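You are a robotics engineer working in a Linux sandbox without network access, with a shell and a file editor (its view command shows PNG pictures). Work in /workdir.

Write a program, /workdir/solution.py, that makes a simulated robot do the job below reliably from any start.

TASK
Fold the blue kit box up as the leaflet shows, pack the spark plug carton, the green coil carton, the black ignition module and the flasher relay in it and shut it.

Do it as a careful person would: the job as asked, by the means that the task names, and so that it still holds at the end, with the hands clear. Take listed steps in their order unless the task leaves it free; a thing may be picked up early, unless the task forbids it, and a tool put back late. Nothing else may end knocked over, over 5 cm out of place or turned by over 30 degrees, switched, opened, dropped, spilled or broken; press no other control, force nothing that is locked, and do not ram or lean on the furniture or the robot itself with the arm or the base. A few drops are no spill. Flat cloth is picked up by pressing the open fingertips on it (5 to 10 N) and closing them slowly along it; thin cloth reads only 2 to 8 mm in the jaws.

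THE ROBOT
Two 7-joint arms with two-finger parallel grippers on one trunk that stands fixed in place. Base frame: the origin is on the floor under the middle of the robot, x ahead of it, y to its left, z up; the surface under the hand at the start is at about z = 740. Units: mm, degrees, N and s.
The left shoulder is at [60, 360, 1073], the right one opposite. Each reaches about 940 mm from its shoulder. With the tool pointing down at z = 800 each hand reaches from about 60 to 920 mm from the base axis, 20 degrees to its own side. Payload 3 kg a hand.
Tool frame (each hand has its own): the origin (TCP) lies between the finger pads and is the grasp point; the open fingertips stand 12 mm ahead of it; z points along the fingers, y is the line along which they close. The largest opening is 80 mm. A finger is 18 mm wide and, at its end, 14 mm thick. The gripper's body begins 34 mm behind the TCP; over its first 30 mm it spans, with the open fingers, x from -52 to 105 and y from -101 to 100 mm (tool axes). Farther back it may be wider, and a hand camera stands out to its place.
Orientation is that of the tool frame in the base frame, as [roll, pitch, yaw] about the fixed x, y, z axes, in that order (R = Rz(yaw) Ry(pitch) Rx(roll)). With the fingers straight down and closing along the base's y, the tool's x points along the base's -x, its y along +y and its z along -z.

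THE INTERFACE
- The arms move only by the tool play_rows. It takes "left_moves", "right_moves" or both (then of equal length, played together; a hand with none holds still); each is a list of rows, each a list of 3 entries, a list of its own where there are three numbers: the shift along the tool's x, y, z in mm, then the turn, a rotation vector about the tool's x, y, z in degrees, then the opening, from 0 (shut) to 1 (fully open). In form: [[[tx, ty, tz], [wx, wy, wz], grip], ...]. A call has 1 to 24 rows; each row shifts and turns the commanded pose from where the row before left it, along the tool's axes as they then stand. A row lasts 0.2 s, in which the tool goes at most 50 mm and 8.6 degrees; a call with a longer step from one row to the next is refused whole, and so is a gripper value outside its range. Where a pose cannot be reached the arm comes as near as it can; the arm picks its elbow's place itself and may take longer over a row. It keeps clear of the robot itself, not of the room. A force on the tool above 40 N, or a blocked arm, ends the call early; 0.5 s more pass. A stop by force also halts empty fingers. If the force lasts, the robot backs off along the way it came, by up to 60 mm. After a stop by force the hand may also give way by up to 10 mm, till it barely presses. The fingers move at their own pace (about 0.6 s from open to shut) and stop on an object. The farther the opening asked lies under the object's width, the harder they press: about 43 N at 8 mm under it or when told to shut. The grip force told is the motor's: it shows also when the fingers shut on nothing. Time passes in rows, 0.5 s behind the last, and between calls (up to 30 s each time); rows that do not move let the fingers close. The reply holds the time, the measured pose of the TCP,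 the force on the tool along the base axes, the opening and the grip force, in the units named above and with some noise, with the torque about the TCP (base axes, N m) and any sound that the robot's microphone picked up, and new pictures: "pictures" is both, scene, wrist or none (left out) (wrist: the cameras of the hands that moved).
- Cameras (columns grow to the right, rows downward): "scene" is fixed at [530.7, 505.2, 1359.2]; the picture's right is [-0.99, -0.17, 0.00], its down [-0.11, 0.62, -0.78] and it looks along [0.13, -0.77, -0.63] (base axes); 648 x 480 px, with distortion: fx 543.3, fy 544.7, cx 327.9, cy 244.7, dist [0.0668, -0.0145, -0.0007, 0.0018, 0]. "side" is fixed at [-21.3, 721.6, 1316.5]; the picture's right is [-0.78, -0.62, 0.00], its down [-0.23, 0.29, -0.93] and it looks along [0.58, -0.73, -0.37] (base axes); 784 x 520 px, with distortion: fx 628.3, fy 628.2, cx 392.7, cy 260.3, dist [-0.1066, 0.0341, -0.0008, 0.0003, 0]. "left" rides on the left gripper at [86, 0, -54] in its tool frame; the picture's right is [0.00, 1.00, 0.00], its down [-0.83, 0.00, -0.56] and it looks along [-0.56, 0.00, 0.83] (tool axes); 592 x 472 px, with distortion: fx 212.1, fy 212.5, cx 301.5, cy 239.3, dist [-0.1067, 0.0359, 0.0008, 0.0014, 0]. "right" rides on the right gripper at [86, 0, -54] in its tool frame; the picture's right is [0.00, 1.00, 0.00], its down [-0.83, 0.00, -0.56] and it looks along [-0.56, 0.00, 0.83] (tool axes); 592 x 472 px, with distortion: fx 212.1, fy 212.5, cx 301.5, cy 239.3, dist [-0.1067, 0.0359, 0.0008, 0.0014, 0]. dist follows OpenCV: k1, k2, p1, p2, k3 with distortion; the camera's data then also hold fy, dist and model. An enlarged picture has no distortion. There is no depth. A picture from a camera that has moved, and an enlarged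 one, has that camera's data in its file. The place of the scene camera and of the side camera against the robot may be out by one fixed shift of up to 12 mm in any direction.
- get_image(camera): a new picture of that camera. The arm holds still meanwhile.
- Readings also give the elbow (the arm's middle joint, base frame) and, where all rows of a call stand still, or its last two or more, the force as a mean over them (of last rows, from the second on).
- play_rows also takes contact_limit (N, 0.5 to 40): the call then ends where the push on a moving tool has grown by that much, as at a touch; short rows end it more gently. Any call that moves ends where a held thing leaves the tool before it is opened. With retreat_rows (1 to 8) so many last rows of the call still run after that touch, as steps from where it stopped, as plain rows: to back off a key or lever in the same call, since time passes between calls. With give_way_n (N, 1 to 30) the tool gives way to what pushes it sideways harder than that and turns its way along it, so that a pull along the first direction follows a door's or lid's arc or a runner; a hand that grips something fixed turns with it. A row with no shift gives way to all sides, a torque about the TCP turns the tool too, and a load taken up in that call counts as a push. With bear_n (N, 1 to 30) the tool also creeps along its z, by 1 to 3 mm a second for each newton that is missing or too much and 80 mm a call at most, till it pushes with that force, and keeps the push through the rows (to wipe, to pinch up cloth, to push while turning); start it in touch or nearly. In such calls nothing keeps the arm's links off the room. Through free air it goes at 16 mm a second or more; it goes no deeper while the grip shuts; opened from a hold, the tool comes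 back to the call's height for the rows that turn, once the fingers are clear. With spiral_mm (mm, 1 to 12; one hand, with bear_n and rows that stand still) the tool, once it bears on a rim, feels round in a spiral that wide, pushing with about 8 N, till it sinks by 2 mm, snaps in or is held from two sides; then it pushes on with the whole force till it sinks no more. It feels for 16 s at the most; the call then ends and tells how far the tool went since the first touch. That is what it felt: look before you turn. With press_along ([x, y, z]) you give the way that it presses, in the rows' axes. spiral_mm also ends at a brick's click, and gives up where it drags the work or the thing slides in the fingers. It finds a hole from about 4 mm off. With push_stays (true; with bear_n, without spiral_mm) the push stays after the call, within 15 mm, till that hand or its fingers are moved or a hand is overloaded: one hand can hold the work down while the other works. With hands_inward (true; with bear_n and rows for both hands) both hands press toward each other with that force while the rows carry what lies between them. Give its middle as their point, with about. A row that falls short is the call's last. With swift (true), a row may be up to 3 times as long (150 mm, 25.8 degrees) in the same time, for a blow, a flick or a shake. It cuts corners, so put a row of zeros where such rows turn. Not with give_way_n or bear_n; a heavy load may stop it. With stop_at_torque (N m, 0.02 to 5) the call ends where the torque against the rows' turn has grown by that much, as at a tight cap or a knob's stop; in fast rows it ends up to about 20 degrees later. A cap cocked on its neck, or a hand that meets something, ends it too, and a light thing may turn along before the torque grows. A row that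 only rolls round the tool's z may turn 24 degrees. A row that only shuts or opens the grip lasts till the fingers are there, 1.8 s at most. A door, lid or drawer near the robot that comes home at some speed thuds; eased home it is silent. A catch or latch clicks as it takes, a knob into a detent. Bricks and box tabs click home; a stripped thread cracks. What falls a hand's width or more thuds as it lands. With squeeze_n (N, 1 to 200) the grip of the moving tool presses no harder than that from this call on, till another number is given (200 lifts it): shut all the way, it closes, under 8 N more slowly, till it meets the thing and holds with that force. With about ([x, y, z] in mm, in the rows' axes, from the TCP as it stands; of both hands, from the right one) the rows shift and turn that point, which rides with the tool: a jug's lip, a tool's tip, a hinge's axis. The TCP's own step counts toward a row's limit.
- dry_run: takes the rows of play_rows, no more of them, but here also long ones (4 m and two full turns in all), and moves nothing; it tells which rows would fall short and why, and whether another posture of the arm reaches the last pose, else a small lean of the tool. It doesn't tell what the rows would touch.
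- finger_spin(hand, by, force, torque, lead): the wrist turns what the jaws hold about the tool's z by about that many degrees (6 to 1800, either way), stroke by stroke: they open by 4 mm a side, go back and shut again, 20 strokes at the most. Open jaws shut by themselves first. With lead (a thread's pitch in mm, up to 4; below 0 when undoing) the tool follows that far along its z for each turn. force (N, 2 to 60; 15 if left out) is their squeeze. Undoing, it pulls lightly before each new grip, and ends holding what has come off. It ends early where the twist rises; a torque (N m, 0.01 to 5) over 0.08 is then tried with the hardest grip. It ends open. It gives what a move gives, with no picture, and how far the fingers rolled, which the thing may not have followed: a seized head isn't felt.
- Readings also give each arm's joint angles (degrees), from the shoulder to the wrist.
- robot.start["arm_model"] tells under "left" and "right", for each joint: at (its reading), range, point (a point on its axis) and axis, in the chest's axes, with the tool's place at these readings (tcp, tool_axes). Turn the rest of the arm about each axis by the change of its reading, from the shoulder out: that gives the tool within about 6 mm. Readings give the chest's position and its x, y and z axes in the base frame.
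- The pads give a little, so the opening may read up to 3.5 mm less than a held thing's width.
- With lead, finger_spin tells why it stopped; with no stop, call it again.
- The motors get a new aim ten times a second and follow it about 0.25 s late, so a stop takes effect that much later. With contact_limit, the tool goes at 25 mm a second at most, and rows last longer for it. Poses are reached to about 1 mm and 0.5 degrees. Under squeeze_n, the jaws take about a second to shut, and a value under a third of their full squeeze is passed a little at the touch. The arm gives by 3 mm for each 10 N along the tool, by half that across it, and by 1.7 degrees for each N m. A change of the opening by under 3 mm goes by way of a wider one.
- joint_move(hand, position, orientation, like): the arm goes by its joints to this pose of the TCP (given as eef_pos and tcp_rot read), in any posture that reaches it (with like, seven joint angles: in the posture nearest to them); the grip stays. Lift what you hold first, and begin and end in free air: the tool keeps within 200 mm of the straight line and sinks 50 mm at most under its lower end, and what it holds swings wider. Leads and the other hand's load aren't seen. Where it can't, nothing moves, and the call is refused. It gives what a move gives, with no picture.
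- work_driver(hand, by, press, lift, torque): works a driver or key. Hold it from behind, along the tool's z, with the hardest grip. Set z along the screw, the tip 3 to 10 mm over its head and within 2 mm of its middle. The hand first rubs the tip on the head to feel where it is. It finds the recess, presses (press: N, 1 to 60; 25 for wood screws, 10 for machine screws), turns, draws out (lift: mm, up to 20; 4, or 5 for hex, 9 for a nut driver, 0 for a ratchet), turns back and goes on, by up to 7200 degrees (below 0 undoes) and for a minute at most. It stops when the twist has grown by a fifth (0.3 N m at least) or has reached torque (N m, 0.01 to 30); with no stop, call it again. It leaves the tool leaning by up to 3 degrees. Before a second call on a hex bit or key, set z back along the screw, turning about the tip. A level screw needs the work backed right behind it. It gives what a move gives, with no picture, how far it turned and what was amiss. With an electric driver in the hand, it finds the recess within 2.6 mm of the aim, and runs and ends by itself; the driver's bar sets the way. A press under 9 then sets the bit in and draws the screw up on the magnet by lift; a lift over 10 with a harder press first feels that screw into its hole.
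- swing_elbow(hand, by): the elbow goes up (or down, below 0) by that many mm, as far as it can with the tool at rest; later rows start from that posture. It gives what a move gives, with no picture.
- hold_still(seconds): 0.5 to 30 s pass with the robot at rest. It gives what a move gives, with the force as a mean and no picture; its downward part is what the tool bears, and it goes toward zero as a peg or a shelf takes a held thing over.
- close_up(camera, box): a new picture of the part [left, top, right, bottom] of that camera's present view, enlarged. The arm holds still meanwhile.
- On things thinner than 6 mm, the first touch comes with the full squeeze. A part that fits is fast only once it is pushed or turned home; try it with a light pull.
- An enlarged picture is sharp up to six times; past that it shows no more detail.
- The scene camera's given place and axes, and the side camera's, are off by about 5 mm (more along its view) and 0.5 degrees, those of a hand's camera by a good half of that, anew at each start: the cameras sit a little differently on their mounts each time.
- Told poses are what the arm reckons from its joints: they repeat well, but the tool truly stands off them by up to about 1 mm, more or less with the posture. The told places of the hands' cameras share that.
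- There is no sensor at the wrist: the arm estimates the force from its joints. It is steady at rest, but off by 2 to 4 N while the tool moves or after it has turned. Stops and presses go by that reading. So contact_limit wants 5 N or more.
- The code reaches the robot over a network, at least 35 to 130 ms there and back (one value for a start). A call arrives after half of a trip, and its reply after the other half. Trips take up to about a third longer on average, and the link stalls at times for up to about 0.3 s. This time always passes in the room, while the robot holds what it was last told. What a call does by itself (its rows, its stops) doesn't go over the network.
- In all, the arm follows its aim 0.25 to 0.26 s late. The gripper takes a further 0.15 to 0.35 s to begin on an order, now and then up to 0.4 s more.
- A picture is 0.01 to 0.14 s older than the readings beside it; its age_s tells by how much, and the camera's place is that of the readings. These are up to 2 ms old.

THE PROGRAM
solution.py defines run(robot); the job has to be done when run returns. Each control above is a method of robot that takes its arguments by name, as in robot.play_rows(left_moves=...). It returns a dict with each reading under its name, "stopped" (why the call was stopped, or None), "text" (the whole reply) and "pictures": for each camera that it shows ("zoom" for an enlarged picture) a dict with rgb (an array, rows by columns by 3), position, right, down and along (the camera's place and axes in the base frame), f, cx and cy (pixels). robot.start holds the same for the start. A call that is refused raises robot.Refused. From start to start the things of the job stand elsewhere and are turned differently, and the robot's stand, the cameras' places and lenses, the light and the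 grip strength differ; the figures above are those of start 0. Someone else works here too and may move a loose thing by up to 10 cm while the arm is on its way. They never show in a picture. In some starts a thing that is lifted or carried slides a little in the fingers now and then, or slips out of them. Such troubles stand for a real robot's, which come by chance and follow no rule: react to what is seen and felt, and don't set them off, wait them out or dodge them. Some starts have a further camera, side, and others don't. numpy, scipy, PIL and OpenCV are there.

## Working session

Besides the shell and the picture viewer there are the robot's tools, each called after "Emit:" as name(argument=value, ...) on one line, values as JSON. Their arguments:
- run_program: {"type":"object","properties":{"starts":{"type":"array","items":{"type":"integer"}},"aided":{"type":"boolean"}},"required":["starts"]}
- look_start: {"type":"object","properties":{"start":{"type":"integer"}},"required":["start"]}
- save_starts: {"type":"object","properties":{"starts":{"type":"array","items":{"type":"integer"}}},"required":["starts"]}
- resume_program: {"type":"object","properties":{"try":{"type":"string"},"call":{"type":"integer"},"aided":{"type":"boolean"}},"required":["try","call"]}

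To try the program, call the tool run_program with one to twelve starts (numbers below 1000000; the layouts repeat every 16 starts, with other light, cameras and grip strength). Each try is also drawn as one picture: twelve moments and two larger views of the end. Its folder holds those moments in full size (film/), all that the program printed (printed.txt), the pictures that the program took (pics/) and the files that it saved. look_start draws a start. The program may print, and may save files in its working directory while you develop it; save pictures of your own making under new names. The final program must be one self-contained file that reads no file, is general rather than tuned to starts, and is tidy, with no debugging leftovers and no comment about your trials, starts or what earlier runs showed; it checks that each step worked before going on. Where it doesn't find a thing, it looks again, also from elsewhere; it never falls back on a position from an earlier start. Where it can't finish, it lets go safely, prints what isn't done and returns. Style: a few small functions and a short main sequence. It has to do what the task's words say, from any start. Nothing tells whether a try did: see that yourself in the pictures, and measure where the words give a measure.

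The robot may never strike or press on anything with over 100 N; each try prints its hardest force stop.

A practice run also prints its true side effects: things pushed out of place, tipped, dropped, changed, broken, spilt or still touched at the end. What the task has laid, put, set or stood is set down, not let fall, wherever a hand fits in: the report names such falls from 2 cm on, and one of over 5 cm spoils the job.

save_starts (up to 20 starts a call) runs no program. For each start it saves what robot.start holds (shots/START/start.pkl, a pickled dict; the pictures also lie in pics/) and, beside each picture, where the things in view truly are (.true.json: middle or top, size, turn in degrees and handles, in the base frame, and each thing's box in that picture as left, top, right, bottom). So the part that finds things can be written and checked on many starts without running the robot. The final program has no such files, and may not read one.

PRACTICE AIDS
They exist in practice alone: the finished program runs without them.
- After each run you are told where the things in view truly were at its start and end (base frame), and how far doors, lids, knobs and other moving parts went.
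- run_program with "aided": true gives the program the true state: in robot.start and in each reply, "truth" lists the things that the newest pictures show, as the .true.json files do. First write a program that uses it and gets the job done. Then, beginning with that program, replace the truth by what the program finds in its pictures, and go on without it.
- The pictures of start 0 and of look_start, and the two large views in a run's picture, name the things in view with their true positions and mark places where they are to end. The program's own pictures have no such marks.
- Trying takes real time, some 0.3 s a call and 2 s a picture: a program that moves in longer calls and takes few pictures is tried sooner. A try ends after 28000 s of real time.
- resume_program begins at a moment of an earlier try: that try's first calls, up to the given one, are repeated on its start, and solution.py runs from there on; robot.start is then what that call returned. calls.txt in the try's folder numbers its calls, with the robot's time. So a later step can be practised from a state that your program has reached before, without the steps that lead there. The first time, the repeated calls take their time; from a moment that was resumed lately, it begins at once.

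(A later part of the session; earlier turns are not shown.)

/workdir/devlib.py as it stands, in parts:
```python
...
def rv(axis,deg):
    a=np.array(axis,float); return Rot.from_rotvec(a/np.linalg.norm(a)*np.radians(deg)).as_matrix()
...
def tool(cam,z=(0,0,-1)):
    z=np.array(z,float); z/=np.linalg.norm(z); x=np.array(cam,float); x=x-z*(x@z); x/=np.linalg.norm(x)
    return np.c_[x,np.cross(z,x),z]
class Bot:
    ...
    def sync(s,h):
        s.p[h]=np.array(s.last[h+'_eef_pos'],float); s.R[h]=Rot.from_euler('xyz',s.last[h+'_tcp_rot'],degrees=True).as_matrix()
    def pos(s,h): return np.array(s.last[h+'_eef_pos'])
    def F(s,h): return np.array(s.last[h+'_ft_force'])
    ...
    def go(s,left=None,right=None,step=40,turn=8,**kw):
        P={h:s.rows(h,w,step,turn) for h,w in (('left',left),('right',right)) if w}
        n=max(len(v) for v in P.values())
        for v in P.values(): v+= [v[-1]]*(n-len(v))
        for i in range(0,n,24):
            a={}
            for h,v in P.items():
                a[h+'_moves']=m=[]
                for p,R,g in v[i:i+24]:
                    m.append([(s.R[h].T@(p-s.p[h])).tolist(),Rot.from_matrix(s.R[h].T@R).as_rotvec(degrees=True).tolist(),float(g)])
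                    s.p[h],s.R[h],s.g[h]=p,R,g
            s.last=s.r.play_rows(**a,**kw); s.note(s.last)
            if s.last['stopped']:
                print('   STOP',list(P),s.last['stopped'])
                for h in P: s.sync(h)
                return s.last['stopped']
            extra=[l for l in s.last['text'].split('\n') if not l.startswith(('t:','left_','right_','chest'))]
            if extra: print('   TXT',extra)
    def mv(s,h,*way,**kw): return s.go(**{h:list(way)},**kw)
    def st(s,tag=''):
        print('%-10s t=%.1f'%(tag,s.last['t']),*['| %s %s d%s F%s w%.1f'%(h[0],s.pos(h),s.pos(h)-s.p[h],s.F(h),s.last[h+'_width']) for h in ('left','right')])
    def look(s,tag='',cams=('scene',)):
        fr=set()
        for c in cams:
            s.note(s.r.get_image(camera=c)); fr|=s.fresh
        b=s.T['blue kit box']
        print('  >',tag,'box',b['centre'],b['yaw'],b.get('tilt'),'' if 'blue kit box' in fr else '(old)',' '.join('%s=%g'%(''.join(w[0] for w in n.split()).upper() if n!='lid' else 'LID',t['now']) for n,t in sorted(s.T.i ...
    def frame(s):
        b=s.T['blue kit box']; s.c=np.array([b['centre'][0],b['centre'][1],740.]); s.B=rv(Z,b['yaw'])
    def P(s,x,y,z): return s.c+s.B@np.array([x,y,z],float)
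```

View /workdir/pics/a.png

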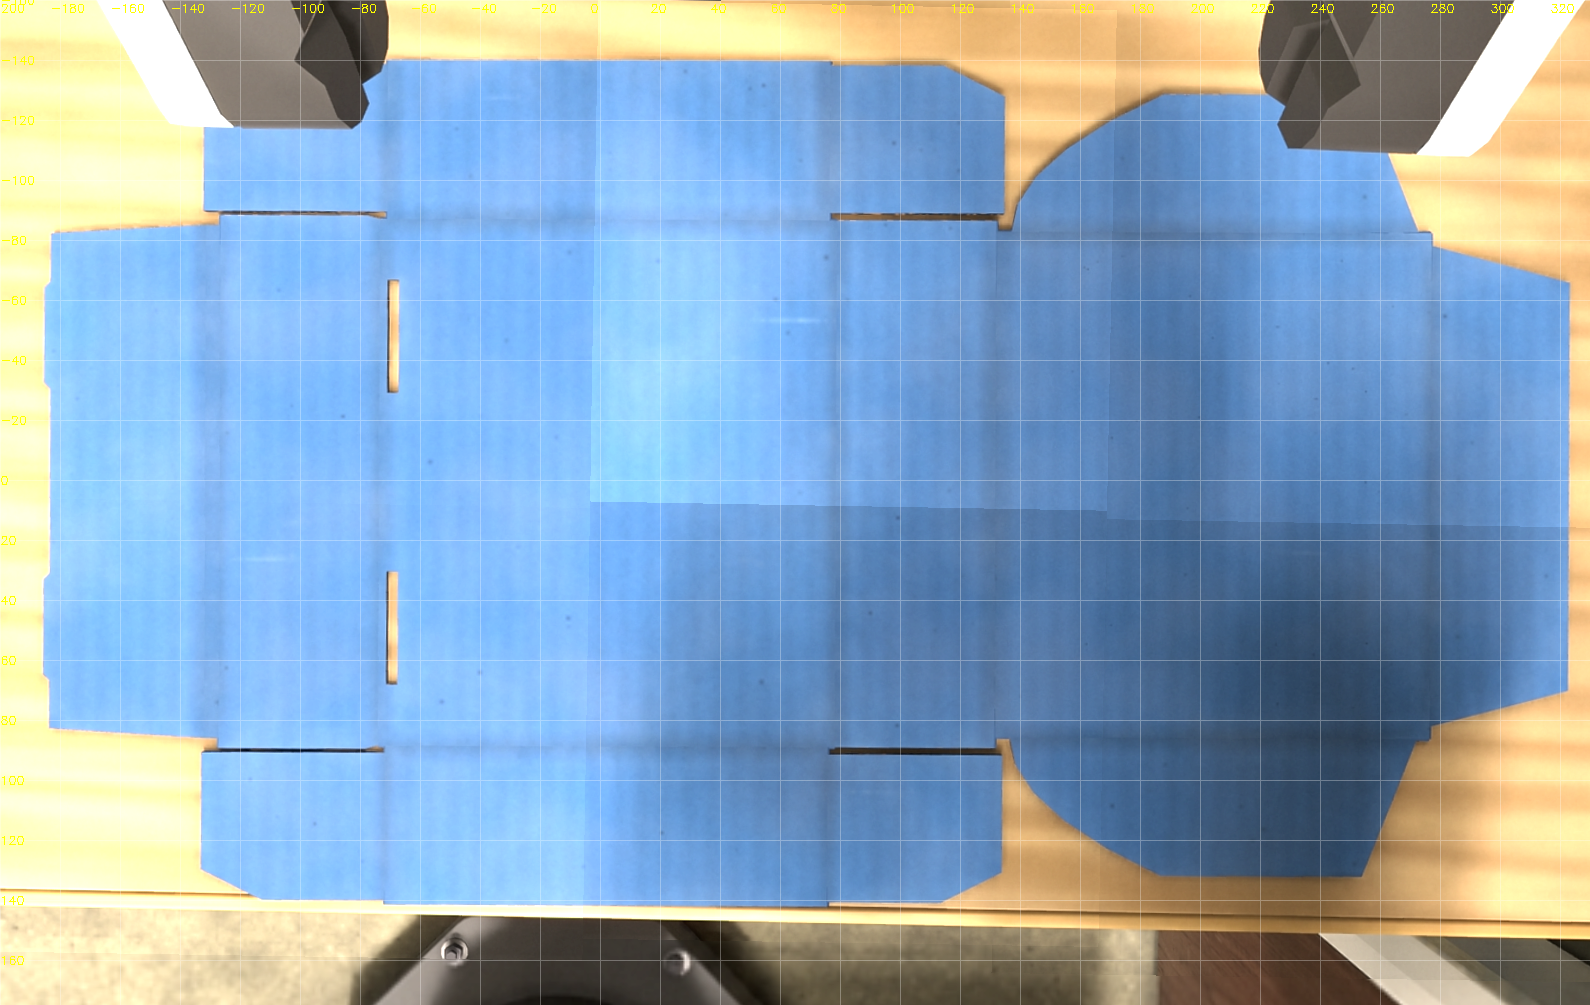

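View /workdir/pics/b.png

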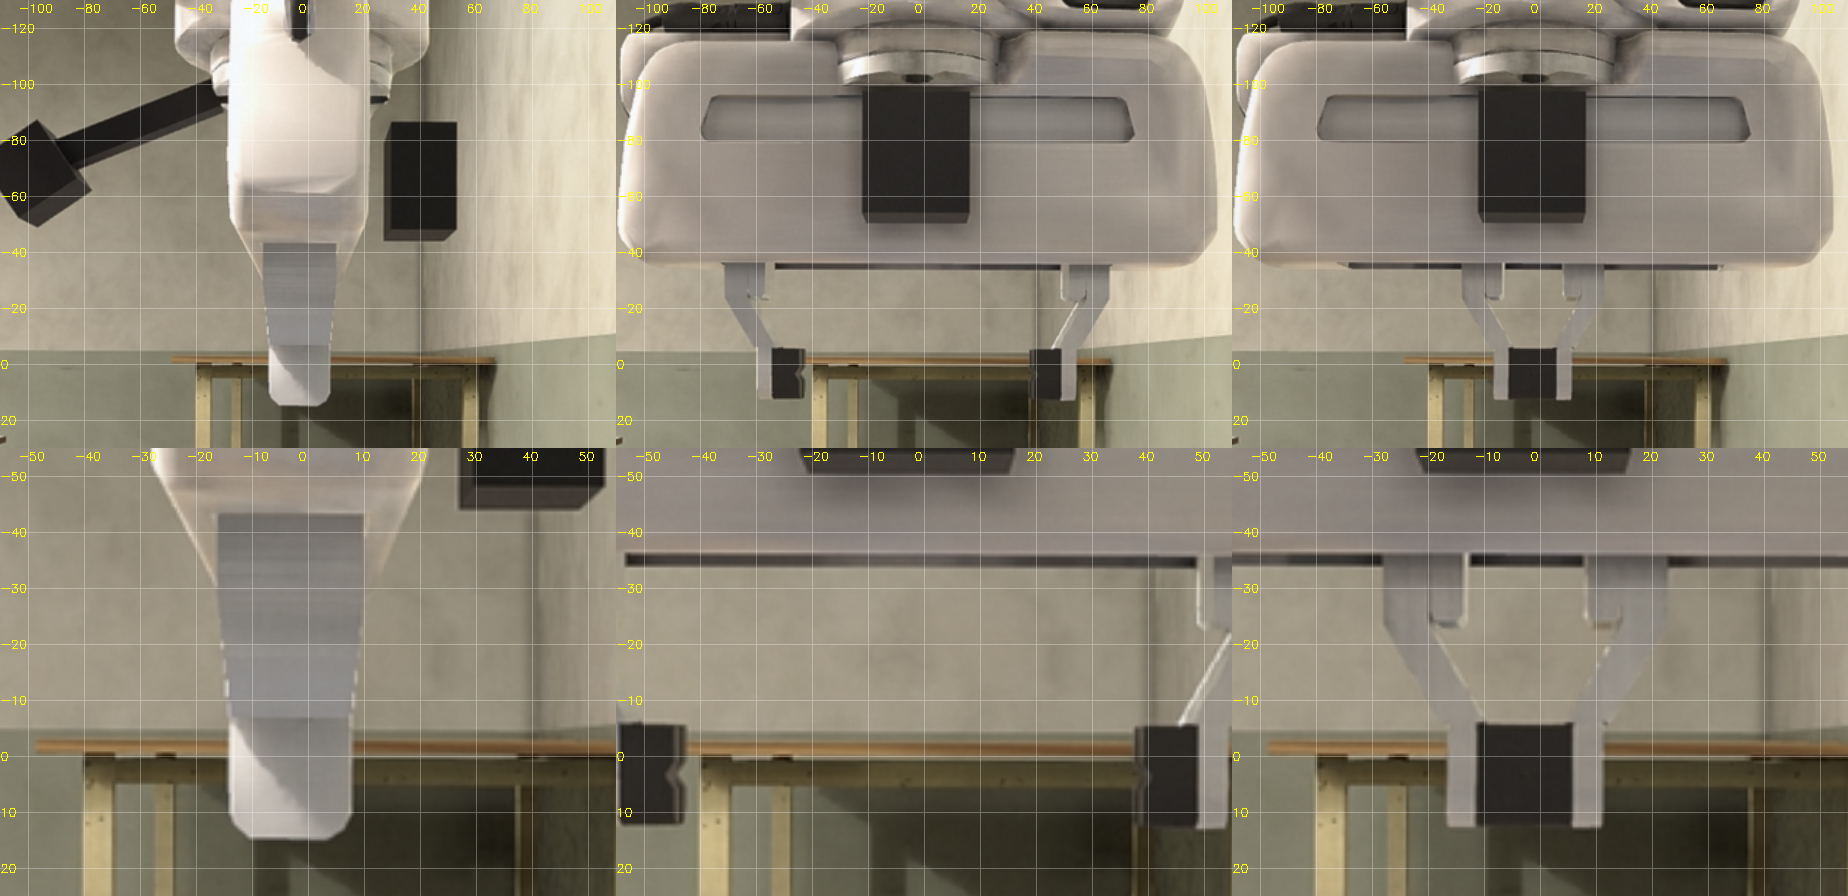

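```bash
cd /workdir; sed -i "s/if not l.startswith(('t:','left_','right_','chest'))/if not l.startswith(('t:','left_','right_','chest','left joints','right joints'))/" devlib.py
cat > exp.py <<'E'
def run(robot):
    b=Bot(robot); b.frame(); P=b.P; B=b.B
    # box frame: +x near side, +y lid (robot's right)
    RR=B@rv(X,-20)@tool(Y); RL=B@tool(-Y)
    b.go(left=[(P(160,-50,150),RL,0)],right=[(P(0,60,150),RR,0)])
    b.go(left=[(P(160,-50,25),)],right=[(P(0,60,25),)]); b.st('above')
    b.mv('right',(P(0,60,5),),contact_limit=6,step=2); b.st('touch')
    b.mv('right',(None,),(None,),(None,)); b.st('still')
    b.mv('right',(b.p['right']-2*Z,),(None,),(None,)); b.st('deeper')
    b.mv('right',(None,),(None,),(None,)); b.st('still')
    b.mv('left',(P(160,-50,5),),contact_limit=6,step=2); b.st('touch')
    b.mv('left',(P(160,-50,12.3),),(None,),(None,)); b.st('up')
    for x in (154,153,152,151):
        b.mv('left',(P(x,-50,12.3),),(None,),(None,),step=3); b.st('x%d'%x)
    b.look('edge')
    def arc(a,r=51): return P(86+14+r*np.cos(np.radians(a)),-50,12.3+r*np.sin(np.radians(a)))
    b.mv('left',*[(arc(a),) for a in range(2,21,2)],(None,),(None,)); b.st('20'); b.look('20')
    b.mv('left',*[(arc(a,51-(a-20)*.3),) for a in range(25,61,5)],(None,),(None,)); b.st('60'); b.look('60')
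    for x in (110,100,90,80,65,50):
        b.mv('left',(P(x,-50,42 if x>60 else 22),),(None,),(None,),step=5); b.st('x%d'%x); b.look('push')
        b.mv('left',(P(x+30,-50,42),),(P(160,-50,42),),(None,),(None,),step=15); b.st('off'); b.look('off')
    for k in range(3):
        robot.hold_still(seconds=10); b.look('wait')
E
cat devlib.py exp.py > solution.py
```

```text
(no output)
```

Emit:
run_program(starts=[8], aided=true)

```text
start 8: the program ran to its end; ended at 92 s after 48 calls; force stops 0; side effects: kit box is still touched; picture: runs/004_start8/film.png
truly, at the start (base frame, mm): blue kit box middle [692.0, -93.0, 741.0], turned 177.0 degrees; spark plug carton middle [876.0, -511.0, 752.0], turned -179.0 degrees; blue kit box inside top [692.0, -94.0, 742.0], turned 177.0 degrees; green coil carton middle [658.0, -501.0, 762.0], turned -29.0 degrees; black ignition module middle [590.0, 140.0, 751.0], turned 46.0 degrees; flasher relay middle [751.0, 150.0, 760.0], turned 35.0 degrees; blue kit box right front ear middle [586.0, 14.0, 741.0], turned to -0.0 degrees (shut 90.0, open 0.0); blue kit box right side middle [581.0, -87.0, 741.0], turned to -0.0 degrees (shut 90.0, open 0.0); blue kit box wall top middle [699.0, 36.0, 741.0], turned to -0.0 degrees (shut 90.0, open 0.0); blue kit box inner wall middle [700.0, 64.0, 741.0], turned to -0.0 degrees (shut 90.0, open 0.0); blue kit box front wall middle [697.0, 8.0, 741.0], turned to -0.0 degrees (shut 90.0, open 0.0); blue kit box right lid wing middle [580.0, -289.0, 741.0], turned to 0.0 degrees (shut 90.0, open 0.0); blue kit box right back ear middle [576.0, -187.0, 741.0], turned to 0.0 degrees (shut 90.0, open 0.0); blue kit box lid flap middle [678.0, -383.0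, 741.0], turned to 0.0 degrees (shut 90.0, open 0.0); blue kit box lid middle [683.0, -290.0, 741.0], turned to 0.0 degrees (shut 90.0, open 0.0); blue kit box back wall middle [687.0, -193.0, 741.0], turned to -0.0 degrees (shut 90.0, open 0.0)
truly, at the end (base frame, mm): blue kit box middle [698.0, -92.0, 741.0], turned 177.0 degrees; spark plug carton middle [876.0, -511.0, 752.0], turned -179.0 degrees; blue kit box inside top [697.0, -93.0, 742.0], turned 177.0 degrees; green coil carton middle [658.0, -501.0, 762.0], turned -29.0 degrees; black ignition module middle [590.0, 140.0, 751.0], turned 46.0 degrees; flasher relay middle [751.0, 150.0, 760.0], turned 35.0 degrees; blue kit box back wall middle [693.0, -192.0, 741.0], turned to 0.0 degrees (shut 90.0, open 0.0); blue kit box right side middle [586.0, -86.0, 741.0], turned to 0.0 degrees (shut 90.0, open 0.0); blue kit box right front ear middle [591.0, 15.0, 741.0], turned to 0.0 degrees (shut 90.0, open 0.0); blue kit box right back ear middle [581.0, -186.0, 741.0], turned to 0.0 degrees (shut 90.0, open 0.0); blue kit box left back ear middle [804.0, -197.0, 741.0], turned to 0.0 degrees (shut 90.0, open 0.0); blue kit box left side middle [810.0, -97.0, 741.0], turned to 0.0 degrees (shut 90.0, open 0.0); blue kit box lid middle [688.0, -289.0, 741.0], turned to -0.0 degrees (shut 90.0, open 0.0); blue kit box front wall middle [702.0, 9.0, 741.0], turned to 0.0 degrees (shut 90.0, open 0.0); blue kit box right lid wing middle [585.0, -288.0, 741.0], turned to 0.0 degrees (shut 90.0, open 0.0); blue kit box left lid wing middle [790.0, -298.0, 741.0], turned to 0.0 degrees (shut 90.0, open 0.0)
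truly, parts that move: blue kit box right front ear turns from 90 (shut) to 0 (open) degrees: -0 at the start, -0 to -0 on the way, 0 at the end; blue kit box right side turns from 90 (shut) to 0 (open) degrees: -0 at the start, -0 to -0 on the way, 0 at the end; blue kit box wall top turns from 90 (shut) to 0 (open) degrees: -0 at the start, -0 to -0 on the way, -0 at the end; blue kit box inner wall turns from 90 (shut) to 0 (open) degrees: -0 at the start, -0 to -0 on the way, -0 at the end; blue kit box front wall turns from 90 (shut) to 0 (open) degrees: -0 at the start, -0 to -0 on the way, 0 at the end; blue kit box right lid wing turns from 90 (shut) to 0 (open) degrees: 0 at the start, 0 to 0 on the way, 0 at the end; blue kit box right back ear turns from 90 (shut) to 0 (open) degrees: 0 at the start, 0 to 0 on the way, 0 at the end; blue kit box lid flap turns from 90 (shut) to 0 (open) degrees: 0 at the start, 0 to 0 on the way, 0 at the end
 F[-0.4  0.3 -0.4] w0.0
  > 60 box [693.0, -93.0, 741.0] 177.0 0  
x110       t=25.0 | l [584.8 -36.5 782.1] d[0.  0.8 0.1] F[ 0.1 -1.  -0.7] w0.0 | r [ 688.9 -152.8  756.8] d[0.2 0.  2. ] F[-0.2  0.4 -0.4] w0.0
  > push box [693.0, -93.0, 741.0] 177.0 0  
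off        t=26.8 | l [534.7 -34.4 781.9] d[-0.1  0.3 -0.1] F[ 0.5 -0.7 -1. ] w0.0 | r [ 688.8 -152.8  756.8] d[0.1 0.  2. ] F[ 0.2 -0.6 -0.3] w0.0
  > off box [694.0, -93.0, 741.0] 177.0 0  
x100       t=30.2 | l [594.9 -37.1 781.4] d[ 0.1  0.7 -0.6] F[-0.7 -1.1 -1.1] w0.0 | r [ 688.9 -152.8  756.8] d[0.2 0.  2. ] F[ 0.1 -0.1 -0.2] w0.0
  > push box [694.0, -93.0, 741.0] 177.0 0  
off        t=32.0 | l [535.2 -33.9 781.6] d[ 0.4  0.8 -0.4] F[-1.3 -0.8 -1. ] w0.0 | r [ 688.8 -152.8  756.8] d[0.1 0.  2. ] F[-0.1  0.5  0.2] w0.0
  > off box [694.0, -92.0, 741.0] 177.0 0  
x90        t=35.8 | l [604.6 -37.7 781.1] d[-0.1  0.7 -0.9] F[-0.3 -1.2 -0.7] w0.0 | r [ 688.9 -152.7  756.8] d[0.2 0.1 2. ] F[-0.8  0.7  0.9] w0.0
  > push box [694.0, -92.0, 741.0] 177.0 0  
off        t=37.9 | l [534.8 -34.1 781.3] d[-0.   0.6 -0.7] F[ 0. -1. -1.] w0.0 | r [ 688.9 -152.8  756.8] d[0.2 0.  2. ] F[-0.1 -0.6 -0.5] w0.0
  > off box [695.0, -92.0, 741.0] 177.0 0  
x80        t=42.1 | l [614.7 -38.3 780.9] d[-0.   0.6 -1.1] F[-1.  -0.4 -0.6] w0.0 | r [ 688.9 -152.7  756.8] d[0.2 0.1 2. ] F[-0.7 -1.6 -0.5] w0.0
  > push box [695.0, -92.0, 741.0] 177.0 0  
off        t=44.3 | l [534.9 -34.5 781.3] d[ 0.1  0.2 -0.7] F[-0.2 -0.1  0.3] w0.0 | r [ 688.8 -152.7  756.8] d[0.1 0.1 2. ] F[ 0.  -0.7 -1.1] w0.0
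  > off box [695.0, -92.0, 741.0] 177.0 0  
x65        t=49.1 | l [630.  -38.9 781. ] d[ 0.3  0.8 -1. ] F[-0.1 -0.7  0. ] w0.0 | r [ 688.9 -152.8  756.8] d[0.2 0.  2. ] F[0.4 0.3 0. ] w0.0
  > push box [696.0, -92.0, 741.0] 177.0 0  
off        t=51.5 | l [535.2 -34.1 781.2] d[ 0.4  0.6 -0.8] F[-0.3 -1.  -0.8] w0.0 | r [ 688.9 -152.8  756.8] d[0.2 0.  2. ] F[0.7 0.  0.1] w0.0
  > off box [696.0, -92.0, 741.0] 177.0 0  
x50        t=57.6 | l [644.8 -39.2 759.7] d[ 0.1  1.3 -2.3] F[-1.  -1.   0.5] w0.0 | r [ 688.8 -152.8  756.8] d[0.1 0.  2. ] F[ 0.2 -1.   0.3] w0.0
  > push box [697.0, -92.0, 741.0] 177.0 0  
off        t=60.5 | l [535.7 -34.7 780.4] d[ 0.9 -0.  -1.6] F[-0.5 -1.1  1.1] w0.0 | r [ 688.8 -152.7  756.8] d[0.1 0.1 2. ] F[-1.   0.1 -0.8] w0.0
  > off box [698.0, -92.0, 741.0] 177.0 0  
  > wait box [698.0, -92.0, 741.0] 177.0 0  
  > wait box [698.0, -92.0, 741.0] 177.0 0  
  > wait box [698.0, -92.0, 741.0] 177.0 0
```

```bash
cd /workdir; cat $(ls -d runs/*|tail -1)/printed.txt
```

```text
above      t=4.3 | l [535.  -34.7 766.1] d[ 0.2 -0.   1.1] F[0.3 2.3 0.6] w0.0 | r [ 689.4 -152.9  765.5] d[0.5 0.  0.5] F[-4.   0.7  1.2] w0.0
   STOP ['right'] stopped in row 6 (right hand): the force on the tool changed by as much as was asked; the commanded pose now lies on the row's line, as far along as the tool got
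touch      t=6.1 | l [535.  -34.5 765.8] d[0.2 0.2 0.8] F[ 1.4  1.9 -0.2] w0.0 | r [ 688.7 -152.8  756.8] d[0. 0. 0.] F[-0.1  0.2  1.4] w0.0
still      t=7.2 | l [535.  -34.5 765.8] d[0.2 0.2 0.8] F[ 1.4  1.8 -0.3] w0.0 | r [ 688.7 -152.8  756.8] d[0. 0. 0.] F[0.  0.3 1.3] w0.0
deeper     t=8.4 | l [534.9 -34.5 765.8] d[0.1 0.2 0.8] F[ 1.5  1.6 -0.2] w0.0 | r [ 688.8 -152.7  756.7] d[0.1 0.1 1.9] F[-1.7  0.   4.5] w0.0
still      t=9.5 | l [534.9 -34.5 765.8] d[0.1 0.2 0.8] F[ 1.3  1.6 -0.2] w0.0 | r [ 688.8 -152.7  756.7] d[0.1 0.1 1.9] F[-1.8  0.1  4.4] w0.0
   STOP ['left'] stopped in row 9 (left hand): the force on the tool changed by as much as was asked; the commanded pose now lies on the row's line, as far along as the tool got
touch      t=11.9 | l [534.8 -34.9 752.6] d[0. 0. 0.] F[-0.5 -1.2  0.1] w0.0 | r [ 688.8 -152.8  756.8] d[0.1 0.  2. ] F[-0.8 -0.6  1.5] w0.0
up         t=13.0 | l [534.7 -34.8 752.6] d[-0.1 -0.1  0.3] F[-0.7 -1.4  0.2] w0.0 | r [ 688.9 -152.8  756.8] d[0.2 0.  2. ] F[-0.9 -0.8  1.4] w0.0
x154       t=14.4 | l [539.9 -34.7 752.6] d[-0.9  0.3  0.3] F[-3.3 -0.2  3.7] w0.0 | r [ 688.8 -152.7  756.8] d[0.1 0.1 2. ] F[ 0.2 -0.4  0.4] w0.0
x153       t=15.5 | l [541.8 -34.4 752.6] d[-0.   0.7  0.3] F[-1.  -0.4  0. ] w0.0 | r [ 688.9 -152.8  756.8] d[0.2 0.  2. ] F[ 0.  -1.3  0.8] w0.0
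x152       t=16.6 | l [542.9 -34.1 752.6] d[0.1 1.  0.3] F[-0.7 -0.9 -0.3] w0.0 | r [ 688.9 -152.8  756.8] d[0.2 0.  2. ] F[-0.1 -0.9  0.4] w0.0
x151       t=17.8 | l [543.2 -34.5 752.5] d[-0.6  0.7  0.2] F[-2.4  1.3  2.5] w0.0 | r [ 688.8 -152.7  756.8] d[0.1 0.1 2. ] F[ 0.1 -0.4  0.8] w0.0
  > edge box [693.0, -93.0, 741.0] 177.0 0  
20         t=20.8 | l [546.9 -34.6 769.1] d[ 0.   0.7 -0.6] F[-1.5 -1.1  0. ] w0.0 | r [ 688.9 -152.8  756.8] d[0.2 0.  2. ] F[-0.9 -0.1  0.2] w0.0
  > 20 box [693.0, -93.0, 741.0] 177.0 0  
60         t=23.4 | l [574.7 -36.2 786. ] d[-0.6  0.6 -0.1] F[-1.5 -0.8  0. ] w0.0 | r [ 688.9 -152.8  756.8] d[0.2 0.  2. ] F[-0.4  0.3 -0.4] w0.0
  > 60 box [693.0, -93.0, 741.0] 177.0 0  
x110       t=25.0 | l [584.8 -36.5 782.1] d[0.  0.8 0.1] F[ 0.1 -1.  -0.7] w0.0 | r [ 688.9 -152.8  756.8] d[0.2 0.  2. ] F[-0.2  0.4 -0.4] w0.0
  > push box [693.0, -93.0, 741.0] 177.0 0  
off        t=26.8 | l [534.7 -34.4 781.9] d[-0.1  0.3 -0.1] F[ 0.5 -0.7 -1. ] w0.0 | r [ 688.8 -152.8  756.8] d[0.1 0.  2. ] F[ 0.2 -0.6 -0.3] w0.0
  > off box [694.0, -93.0, 741.0] 177.0 0  
x100       t=30.2 | l [594.9 -37.1 781.4] d[ 0.1  0.7 -0.6] F[-0.7 -1.1 -1.1] w0.0 | r [ 688.9 -152.8  756.8] d[0.2 0.  2. ] F[ 0.1 -0.1 -0.2] w0.0
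  > push box [694.0, -93.0, 741.0] 177.0 0  
off        t=32.0 | l [535.2 -33.9 781.6] d[ 0.4  0.8 -0.4] F[-1.3 -0.8 -1. ] w0.0 | r [ 688.8 -152.8  756.8] d[0.1 0.  2. ] F[-0.1  0.5  0.2] w0.0
  > off box [694.0, -92.0, 741.0] 177.0 0  
x90        t=35.8 | l [604.6 -37.7 781.1] d[-0.1  0.7 -0.9] F[-0.3 -1.2 -0.7] w0.0 | r [ 688.9 -152.7  756.8] d[0.2 0.1 2. ] F[-0.8  0.7  0.9] w0.0
  > push box [694.0, -92.0, 741.0] 177.0 0  
off        t=37.9 | l [534.8 -34.1 781.3] d[-0.   0.6 -0.7] F[ 0. -1. -1.] w0.0 | r [ 688.9 -152.8  756.8] d[0.2 0.  2. ] F[-0.1 -0.6 -0.5] w0.0
  > off box [695.0, -92.0, 741.0] 177.0 0  
x80        t=42.1 | l [614.7 -38.3 780.9] d[-0.   0.6 -1.1] F[-1.  -0.4 -0.6] w0.0 | r [ 688.9 -152.7  756.8] d[0.2 0.1 2. ] F[-0.7 -1.6 -0.5] w0.0
  > push box [695.0, -92.0, 741.0] 177.0 0  
off        t=44.3 | l [534.9 -34.5 781.3] d[ 0.1  0.2 -0.7] F[-0.2 -0.1  0.3] w0.0 | r [ 688.8 -152.7  756.8] d[0.1 0.1 2. ] F[ 0.  -0.7 -1.1] w0.0
  > off box [695.0, -92.0, 741.0] 177.0 0  
x65        t=49.1 | l [630.  -38.9 781. ] d[ 0.3  0.8 -1. ] F[-0.1 -0.7  0. ] w0.0 | r [ 688.9 -152.8  756.8] d[0.2 0.  2. ] F[0.4 0.3 0. ] w0.0
  > push box [696.0, -92.0, 741.0] 177.0 0  
off        t=51.5 | l [535.2 -34.1 781.2] d[ 0.4  0.6 -0.8] F[-0.3 -1.  -0.8] w0.0 | r [ 688.9 -152.8  756.8] d[0.2 0.  2. ] F[0.7 0.  0.1] w0.0
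  > off box [696.0, -92.0, 741.0] 177.0 0  
x50        t=57.6 | l [644.8 -39.2 759.7] d[ 0.1  1.3 -2.3] F[-1.  -1.   0.5] w0.0 | r [ 688.8 -152.8  756.8] d[0.1 0.  2. ] F[ 0.2 -1.   0.3] w0.0
  > push box [697.0, -92.0, 741.0] 177.0 0  
off        t=60.5 | l [535.7 -34.7 780.4] d[ 0.9 -0.  -1.6] F[-0.5 -1.1  1.1] w0.0 | r [ 688.8 -152.7  756.8] d[0.1 0.1 2. ] F[-1.   0.1 -0.8] w0.0
  > off box [698.0, -92.0, 741.0] 177.0 0  
  > wait box [698.0, -92.0, 741.0] 177.0 0  
  > wait box [698.0, -92.0, 741.0] 177.0 0  
  > wait box [698.0, -92.0, 741.0] 177.0 0  
```

```bash
cd /workdir; cat >> devlib.py <<'E'
import builtins
def print(*a):
    with open('log.txt','a') as f: builtins.print(*a,file=f)
E
cat > lg <<'E'
#!/bin/bash
d=$(ls -d /workdir/runs/*|tail -1); echo $d; cut -c1-${1:-220} $d/log.txt
E
chmod +x lg
cat > exp.py <<'E'
def run(robot):
    b=Bot(robot); b.frame(); P=b.P; B=b.B
    RR=B@rv(X,-20)@tool(Y); RL=B@tool(-Y)
    b.go(left=[(P(170,-50,150),RL,0)],right=[(P(0,60,150),RR,0)])
    b.go(left=[(P(170,-50,25),)],right=[(P(0,60,22),)]); b.st('above')
    def s(tag): print(tag,b.pos('left')-b.p['left'],b.last.get('left_mean force',b.F('left')),'| r',b.pos('right'),b.F('right'))
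    for k in range(4):
        b.mv('left',(P(170,-50,60),)); s('up'); b.mv('left',(P(170,-50,25),)); s('dn')
    for k in range(4):
        b.mv('left',(P(170,-50,24.5-k*.5),)); s('small')
    b.mv('left',(P(170,-50,9),),(None,),(None,),step=3); s('press')
    for k in range(3):
        b.mv('left',(None,),(None,),(None,)); s('still')
    for k in range(2):
        b.mv('right',(P(0,60,21-k),)); s('other')
    b.mv('left',(P(170,-50,8.5),),(None,),(None,)); s('press')
    b.mv('left',(P(170,-50,25),)); s('up')
    b.mv('right',*[(None,)]*4,bear_n=20,push_stays=True); b.st('bear')
    b.sync('left')
    b.mv('left',(P(160,-50,12.5),),(None,),(None,),step=3); s('down')
    for x in (154,153,152,151,150):
        b.mv('left',(P(x,-50,12.5),),(None,),(None,),step=3); s('x%d'%x)
    b.look('edge')
    def arc(a,r=50): return P(86+14+r*np.cos(np.radians(a)),-50,12.5+r*np.sin(np.radians(a)))
    b.mv('left',*[(arc(a),) for a in range(2,21,2)],(None,),(None,)); s('20'); b.look('20')
    b.mv('left',*[(arc(a,50-(a-20)*.3),) for a in range(25,61,5)],(None,),(None,)); s('60'); b.look('60')
    for x in (110,100,90,80,65,50):
        b.mv('left',(P(x,-50,42 if x>60 else 22),),(None,),(None,),step=5); s('x%d'%x); b.look('push')
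        b.mv('left',(P(x+30,-50,42),),(P(160,-50,42),),(None,),(None,),step=15); s('off'); b.look('off')
    for k in range(3):
        robot.hold_still(seconds=10); b.look('wait')
E
cat devlib.py exp.py > solution.py
```

```text
(no output)
```

Emit:
run_program(starts=[8], aided=true)

```text
start 8: the program ran to its end; ended at 104 s after 65 calls; force stops 0; side effects: kit box is still touched; picture: runs/005_start8/film.png
truly, at the start (base frame, mm): blue kit box middle [692.0, -93.0, 741.0], turned 177.0 degrees; spark plug carton middle [876.0, -511.0, 752.0], turned -179.0 degrees; blue kit box inside top [692.0, -94.0, 742.0], turned 177.0 degrees; green coil carton middle [658.0, -501.0, 762.0], turned -29.0 degrees; black ignition module middle [590.0, 140.0, 751.0], turned 46.0 degrees; flasher relay middle [751.0, 150.0, 760.0], turned 35.0 degrees; blue kit box right front ear middle [586.0, 14.0, 741.0], turned to -0.0 degrees (shut 90.0, open 0.0); blue kit box right side middle [581.0, -87.0, 741.0], turned to -0.0 degrees (shut 90.0, open 0.0); blue kit box wall top middle [699.0, 36.0, 741.0], turned to -0.0 degrees (shut 90.0, open 0.0); blue kit box inner wall middle [700.0, 64.0, 741.0], turned to -0.0 degrees (shut 90.0, open 0.0); blue kit box front wall middle [697.0, 8.0, 741.0], turned to -0.0 degrees (shut 90.0, open 0.0); blue kit box right lid wing middle [580.0, -289.0, 741.0], turned to 0.0 degrees (shut 90.0, open 0.0); blue kit box right back ear middle [576.0, -187.0, 741.0], turned to 0.0 degrees (shut 90.0, open 0.0); blue kit box lid flap middle [678.0, -383.0, 741.0], turned to 0.0 degrees (shut 90.0, open 0.0); blue kit box lid middle [683.0, -290.0, 741.0], turned to 0.0 degrees (shut 90.0, open 0.0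); blue kit box back wall middle [687.0, -193.0, 741.0], turned to -0.0 degrees (shut 90.0, open 0.0)
truly, at the end (base frame, mm): blue kit box middle [695.0, -90.0, 741.0], turned 177.0 degrees; spark plug carton middle [876.0, -511.0, 752.0], turned -179.0 degrees; blue kit box inside top [695.0, -91.0, 742.0], turned 177.0 degrees; green coil carton middle [658.0, -501.0, 762.0], turned -29.0 degrees; black ignition module middle [590.0, 140.0, 751.0], turned 46.0 degrees; flasher relay middle [751.0, 150.0, 760.0], turned 35.0 degrees; blue kit box back wall middle [690.0, -191.0, 741.0], turned to 0.2 degrees (shut 90.0, open 0.0); blue kit box right side middle [583.0, -85.0, 741.0], turned to 0.1 degrees (shut 90.0, open 0.0); blue kit box right front ear middle [589.0, 17.0, 741.0], turned to -0.0 degrees (shut 90.0, open 0.0); blue kit box right back ear middle [579.0, -184.0, 741.0], turned to 0.2 degrees (shut 90.0, open 0.0); blue kit box left back ear middle [802.0, -196.0, 741.0], turned to 0.2 degrees (shut 90.0, open 0.0); blue kit box left side middle [807.0, -96.0, 741.0], turned to 0.1 degrees (shut 90.0, open 0.0); blue kit box lid middle [686.0, -288.0, 741.0], turned to -0.2 degrees (shut 90.0, open 0.0); blue kit box front wall middle [700.0, 10.0, 741.0], turned to 0.1 degrees (shut 90.0, open 0.0); blue kit box right lid wing middle [583.0, -286.0, 741.0], turned to -0.0 degrees (shut 90.0, open 0.0); blue kit box left lid wing middle [788.0, -296.0, 741.0], turned to 0.0 degrees (shut 90.0, open 0.0)
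truly, parts that move: blue kit box right front ear turns from 90 (shut) to 0 (open) degrees: -0 at the start, -0 to -0 on the way, -0 at the end; blue kit box right side turns from 90 (shut) to 0 (open) degrees: -0 at the start, -0 to 0.1 on the way, 0.1 at the end; blue kit box wall top turns from 90 (shut) to 0 (open) degrees: -0 at the start, -0 to -0 on the way, -0 at the end; blue kit box inner wall turns from 90 (shut) to 0 (open) degrees: -0 at the start, -0 to -0 on the way, -0 at the end; blue kit box front wall turns from 90 (shut) to 0 (open) degrees: -0 at the start, -0 to 0.2 on the way, 0.1 at the end; blue kit box right lid wing turns from 90 (shut) to 0 (open) degrees: 0 at the start, 0 to 0 on the way, -0 at the end; blue kit box right back ear turns from 90 (shut) to 0 (open) degrees: 0 at the start, 0 to 0.2 on the way, 0.2 at the end; blue kit box lid flap turns from 90 (shut) to 0 (open) degrees: 0 at the start, 0 to 0 on the way, 0 at the end
```

```bash
cd /workdir; ./lg
```

```text
/workdir/runs/005_start8
above      t=4.6 | l [524.8 -34.3 765.5] d[-0.  -0.1  0.5] F[ 1.   2.3 -0.2] w0.0 | r [ 688.9 -153.   762.1] d[ 0.  -0.1  0.1] F[-3.1  0.5  0.7] w0.0
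up [0.1 0.6 0.1] [ 1.9  0.8 -0.7] | r [ 688.8 -153.2  762. ] [-3.5 -0.4  0.7]
dn [-0.  -1.   1.2] [ 1.6 -0.6  0. ] | r [ 688.4 -152.8  762.2] [-3.7 -0.2  0.5]
up [-0.2  0.8  0.1] [ 1.  -0.1 -0.9] | r [ 688.7 -153.1  762. ] [-3.  -0.2  0.4]
dn [0.2 0.1 1.6] [0.8 0.1 0.8] | r [ 688.4 -152.8  762.3] [-3.6  0.4  0.8]
up [-0.1  0.9  0.3] [ 1.8  1.1 -0.8] | r [ 688.8 -153.1  762. ] [-3.4  0.1 -0.1]
dn [0.4 0.4 0.9] [ 0.5 -0.1 -0.6] | r [ 688.5 -152.9  762.2] [-3.4  0.7  0.3]
up [0.1 0.7 0.2] [ 1.2  0.9 -0.1] | r [ 688.7 -153.1  762. ] [-3.3 -0.2  0.3]
dn [-0.2 -0.   1. ] [0.1 1.2 0.2] | r [ 688.5 -152.7  762.2] [-3.2 -0.2  0.4]
small [-0.3  0.3  1.3] [ 0.2  0.8 -0.2] | r [ 688.6 -152.9  762.1] [-3.4 -0.1  1. ]
small [0.1 0.2 0.6] [0.  0.4 0. ] | r [ 688.6 -153.   762.1] [-3.1 -0.3  0.7]
small [0.1 0.2 1.2] [-0.1  0.4  0. ] | r [ 688.6 -153.   762.1] [-2.9  0.1  1. ]
small [-0.   0.3  0.6] [0.  1.  0.4] | r [ 688.6 -153.   762.1] [-3.1 -0.2  1.2]
press [0.5 0.8 3.4] [-2.45, 4.07, 7.32] | r [ 688.5 -152.9  762.2] [-3.4 -0.7  1.2]
still [0.5 0.8 3.4] [-2.4, 4.08, 7.31] | r [ 688.5 -152.9  762.3] [-3.4 -0.3  0.8]
still [0.5 0.8 3.4] [-2.41, 4.09, 7.3] | r [ 688.5 -152.9  762.3] [-3.3  0.   1.2]
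still [0.5 0.8 3.4] [-2.38, 4.05, 7.27] | r [ 688.5 -152.9  762.2] [-3.2 -0.1  1.2]
other [0.5 0.8 3.4] [-2.7  4.1  7.5] | r [ 688.4 -152.9  761.3] [-3.7  0.2  0.5]
other [0.5 0.8 3.4] [-2.6  4.   7.3] | r [ 688.3 -152.6  760.4] [-4.5  0.3  1.2]
press [0.5 0.8 3.9] [-2.54, 4.02, 7.28] | r [ 688.4 -152.6  760.5] [-4.4  0.6  0.5]
up [0.1 0.2 0.3] [ 1.6  0.9 -0.2] | r [ 688.5 -152.7  760.4] [-4.1  1.2  0.9]
bear       t=23.7 | l [524.5 -34.  765.9] d[-0.3  0.2  0.9] F[ 1.2  0.8 -0.2] w0.0 | r [ 690.7 -150.3  756.5] d[ 1.8  2.6 -3.5] F[-7.5 -4.1 19.1] w0.0
down [ 0.6 -0.   0. ] [0.81, 0.77, -0.08] | r [ 690.8 -150.1  756.5] [-6.4 -3.5 18.6]
x154 [-0.3  0.3  0.1] [0.99, 0.96, -0.9] | r [ 690.8 -150.1  756.5] [-6.3 -3.9 18.6]
x153 [-0.2  0.1  0.4] [1.56, 0.95, -0.74] | r [ 690.9 -150.   756.5] [-6.2 -3.7 18.4]
x152 [0.1 0.2 0.6] [1.22, 0.92, -0.53] | r [ 691.  -149.9  756.5] [-5.9 -1.8 18.5]
x151 [-0.  -0.1  0.2] [1.04, 0.93, -0.19] | r [ 691.  -149.9  756.5] [-7.1 -2.6 19.1]
x150 [-0.4  0.4  0.2] [0.75, 1.02, -1.35] | r [ 691.  -149.9  756.5] [-7.4 -2.4 19.4]
  > edge box [694.0, -91.0, 741.0] 177.0 0  BW=0.2 FW=0.2 LBE=0.1 LS=0.1 LID=-0.2 RBE=0.1 RS=0.1
20 [ 0.4 -0.1 -0.2] [1.24, 1.4, -0.06] | r [ 691.1 -149.9  756.5] [-7.2 -2.5 19.1]
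  > 20 box [694.0, -91.0, 741.0] 177.0 0  BW=0.2 FW=0.2 LBE=0.1 LS=0.1 LID=-0.2 RBE=0.1 RS=0.1
60 [ 0.1 -0.1  0.2] [1.63, 0.52, -0.7] | r [ 691.1 -149.8  756.5] [-7.1 -2.2 19.6]
  > 60 box [694.0, -91.0, 741.0] 177.0 0  BW=0.2 FW=0.2 LBE=0.1 LS=0.1 LID=-0.2 RBE=0.1 RS=0.1
x110 [0.3 0.4 0.3] [1.07, 0.15, -0.33] | r [ 691.1 -149.8  756.5] [-6.7 -2.3 19.3]
  > push box [694.0, -91.0, 741.0] 177.0 0  BW=0.2 FW=0.2 LBE=0.1 LS=0.1 LID=-0.2 RBE=0.1 RS=0.1
off [0.1 0.3 0.5] [-0.32, 1.7, -0.27] | r [ 691.1 -149.8  756.5] [-7.  -3.6 21.2]
  > off box [694.0, -91.0, 741.0] 177.0 0  BW=0.2 FW=0.2 LBE=0.1 LS=0.1 LID=-0.2 RBE=0.1 RS=0.1
x100 [-0.3  0.3  0.6] [1.85, 0.84, -0.72] | r [ 691.2 -149.8  756.3] [-7.  -4.3 19.6]
  > push box [695.0, -91.0, 741.0] 177.0 0  BW=0.2 FW=0.2 LBE=0.1 LS=0.1 LID=-0.2 RBE=0.1 RS=0.1
off [ 0.3 -0.1  0.2] [0.84, 0.0, -0.7] | r [ 691.2 -149.8  756.3] [-6.2 -3.5 19.8]
  > off box [695.0, -91.0, 741.0] 177.0 0  BW=0.2 FW=0.2 LBE=0.1 LS=0.1 LID=-0.2 RBE=0.1 RS=0.1
   TXT ['left hand out of reach, approached as far as the arm can: row 14 (row 14: the arm would meet the other arm; short by 5.0 mm and 0.0 degrees)']
x90 [-6.8  0.4  0. ] [ 1.   0.6 -0.6] | r [ 691.3 -149.7  756.3] [-5.8 -3.3 20. ]
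  > push box [695.0, -91.0, 741.0] 177.0 0  BW=0.2 FW=0.2 LBE=0.1 LS=0.1 LID=-0.2 RBE=0.1 RS=0.1
off [-6.4  0.5  0.2] [1.66, 1.38, -0.37] | r [ 691.3 -149.6  756.3] [-5.7 -2.7 20.1]
  > off box [695.0, -91.0, 741.0] 177.0 0  BW=0.2 FW=0.2 LBE=0.1 LS=0.1 LID=-0.2 RBE=0.1 RS=0.1
   TXT ['left hand out of reach, approached as far as the arm can: row 15 (row 15: the arm would meet the other arm; short by 5.0 mm and 0.0 degrees)']
x80 [-16.5   1.1   0. ] [0.4 0.2 0.2] | r [ 691.4 -149.6  756.3] [-6.6 -3.9 19.4]
  > push box [695.0, -91.0, 741.0] 177.0 0  BW=0.2 FW=0.1 LBE=0.1 LS=0.1 LID=-0.2 RBE=0.1 RS=0.1
off [-16.6   1.    0.3] [1.03, 0.73, -0.01] | r [ 691.4 -149.5  756.3] [-5.9 -3.8 19.9]
  > off box [695.0, -91.0, 741.0] 177.0 0  BW=0.2 FW=0.1 LBE=0.1 LS=0.1 LID=-0.2 RBE=0.1 RS=0.1
   TXT ['left hand out of reach, approached as far as the arm can: row 17 (row 17: the arm would meet the other arm; short by 5.0 mm and 0.0 degrees)']
x65 [-31.6   2.1   0.2] [ 1.8  0.3 -0.7] | r [ 691.4 -149.5  756.3] [-6.1 -3.1 19.9]
  > push box [695.0, -91.0, 741.0] 177.0 0  BW=0.2 FW=0.1 LBE=0.1 LS=0.1 LID=-0.2 RBE=0.1 RS=0.1
off [-31.5   2.2   0. ] [1.05, 1.17, -1.62] | r [ 691.5 -149.4  756.3] [-8.2 -2.7 20.3]
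  > off box [695.0, -91.0, 741.0] 177.0 0  BW=0.2 FW=0.1 LBE=0.1 LS=0.1 LID=-0.2 RBE=0.1 RS=0.1
   TXT ['left hand out of reach, approached as far as the arm can: row 21 (row 21: the arm would meet the other arm; short by 5.0 mm and 0.0 degrees)']
x50 [-45.7   2.7   2.4] [0.79, 0.41, -0.53] | r [ 691.6 -149.4  756.3] [-6.9 -2.3 19.9]
  > push box [695.0, -90.0, 741.0] 177.0 0  BW=0.2 FW=0.1 LBE=0.1 LS=0.1 LID=-0.2 RBE=0.1 RS=0.1
off [-45.3   2.6   2.4] [0.55, 0.75, -0.46] | r [ 691.7 -149.3  756.3] [-6.9 -2.9 20.1]
  > off box [695.0, -90.0, 741.0] 177.0 0  BW=0.2 FW=0.1 LBE=0.1 LS=0.1 LID=-0.2 RBE=0.1 RS=0.1
  > wait box [695.0, -90.0, 741.0] 177.0 0  BW=0.2 FW=0.1 LBE=0.1 LS=0.1 LID=-0.2 RBE=0.1 RS=0.1
  > wait box [695.0, -90.0, 741.0] 177.0 0  BW=0.2 FW=0.1 LBE=0.1 LS=0.1 LID=-0.2 RBE=0.1 RS=0.1
  > wait box [695.0, -90.0, 741.0] 177.0 0  BW=0.2 FW=0.1 LBE=0.2 LS=0.1 LID=-0.2 RBE=0.2 RS=0.1
```

```bash
cd /workdir; python3 - <<'E'
s=open('devlib.py').read()
s=s.replace("abs(t['now'])>0))","abs(t['now'])>.5))").replace("            if extra: print('   TXT',extra)\n","""            if extra: print('   TXT',[e[:200] for e in extra])
            if 'out of reach' in s.last['text'] or 'bear_n' in kw or 'give_way_n' in kw:
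                for h in P: s.sync(h)
                if 'out of reach' in s.last['text']: return 'short'
""").replace("print('   STOP',list(P),s.last['stopped'])","print('   STOP',list(P),s.last['stopped'][:70])")
open('devlib.py','w').write(s)
E
cat > exp.py <<'E'
def run(robot):
    b=Bot(robot); b.frame(); P=b.P; B=b.B
    RR=B@tool(Y); RL=B@tool(-Y)
    b.go(left=[(P(170,-50,150),RL,0)],right=[(P(0,150,150),RR,1)])
    b.go(left=[(P(170,-50,25),)],right=[(P(0,150,18),)]); b.st('above')
    def s(tag): print(tag,b.pos('left')-b.p['left'],b.last.get('left_mean force',b.F('left')))
    b.mv('right',*[(None,)]*4,bear_n=20,push_stays=True); b.st('bear'); b.look(); b.frame()
    b.mv('left',(P(160,-50,12.),),(None,),(None,),step=3); s('down')
    for x in (153,152,151,150):
        b.mv('left',(P(x,-50,12.),),(None,),(None,),step=3); s('x%d'%x)
    b.look('edge')
    def arc(a,r=50): return P(86+14+r*np.cos(np.radians(a)),-50,12.5+r*np.sin(np.radians(a)))
    b.mv('left',*[(arc(a),) for a in range(2,21,2)],(None,),(None,)); s('20'); b.look('20')
    b.mv('left',*[(arc(a,50-(a-20)*.3),) for a in range(25,61,5)],(None,),(None,)); s('60'); b.look('60')
    for x in (110,100,90,80,65,50):
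        b.mv('left',(P(x,-50,42 if x>60 else 22),),(None,),(None,),step=5); s('x%d'%x); b.look('push')
        b.mv('left',(P(x+30,-50,42),),(P(160,-50,42),),(None,),(None,),step=15); b.look('off')
    for k in range(3):
        robot.hold_still(seconds=10); b.look('wait')
E
cat devlib.py exp.py > solution.py
```

```text
(no output)
```

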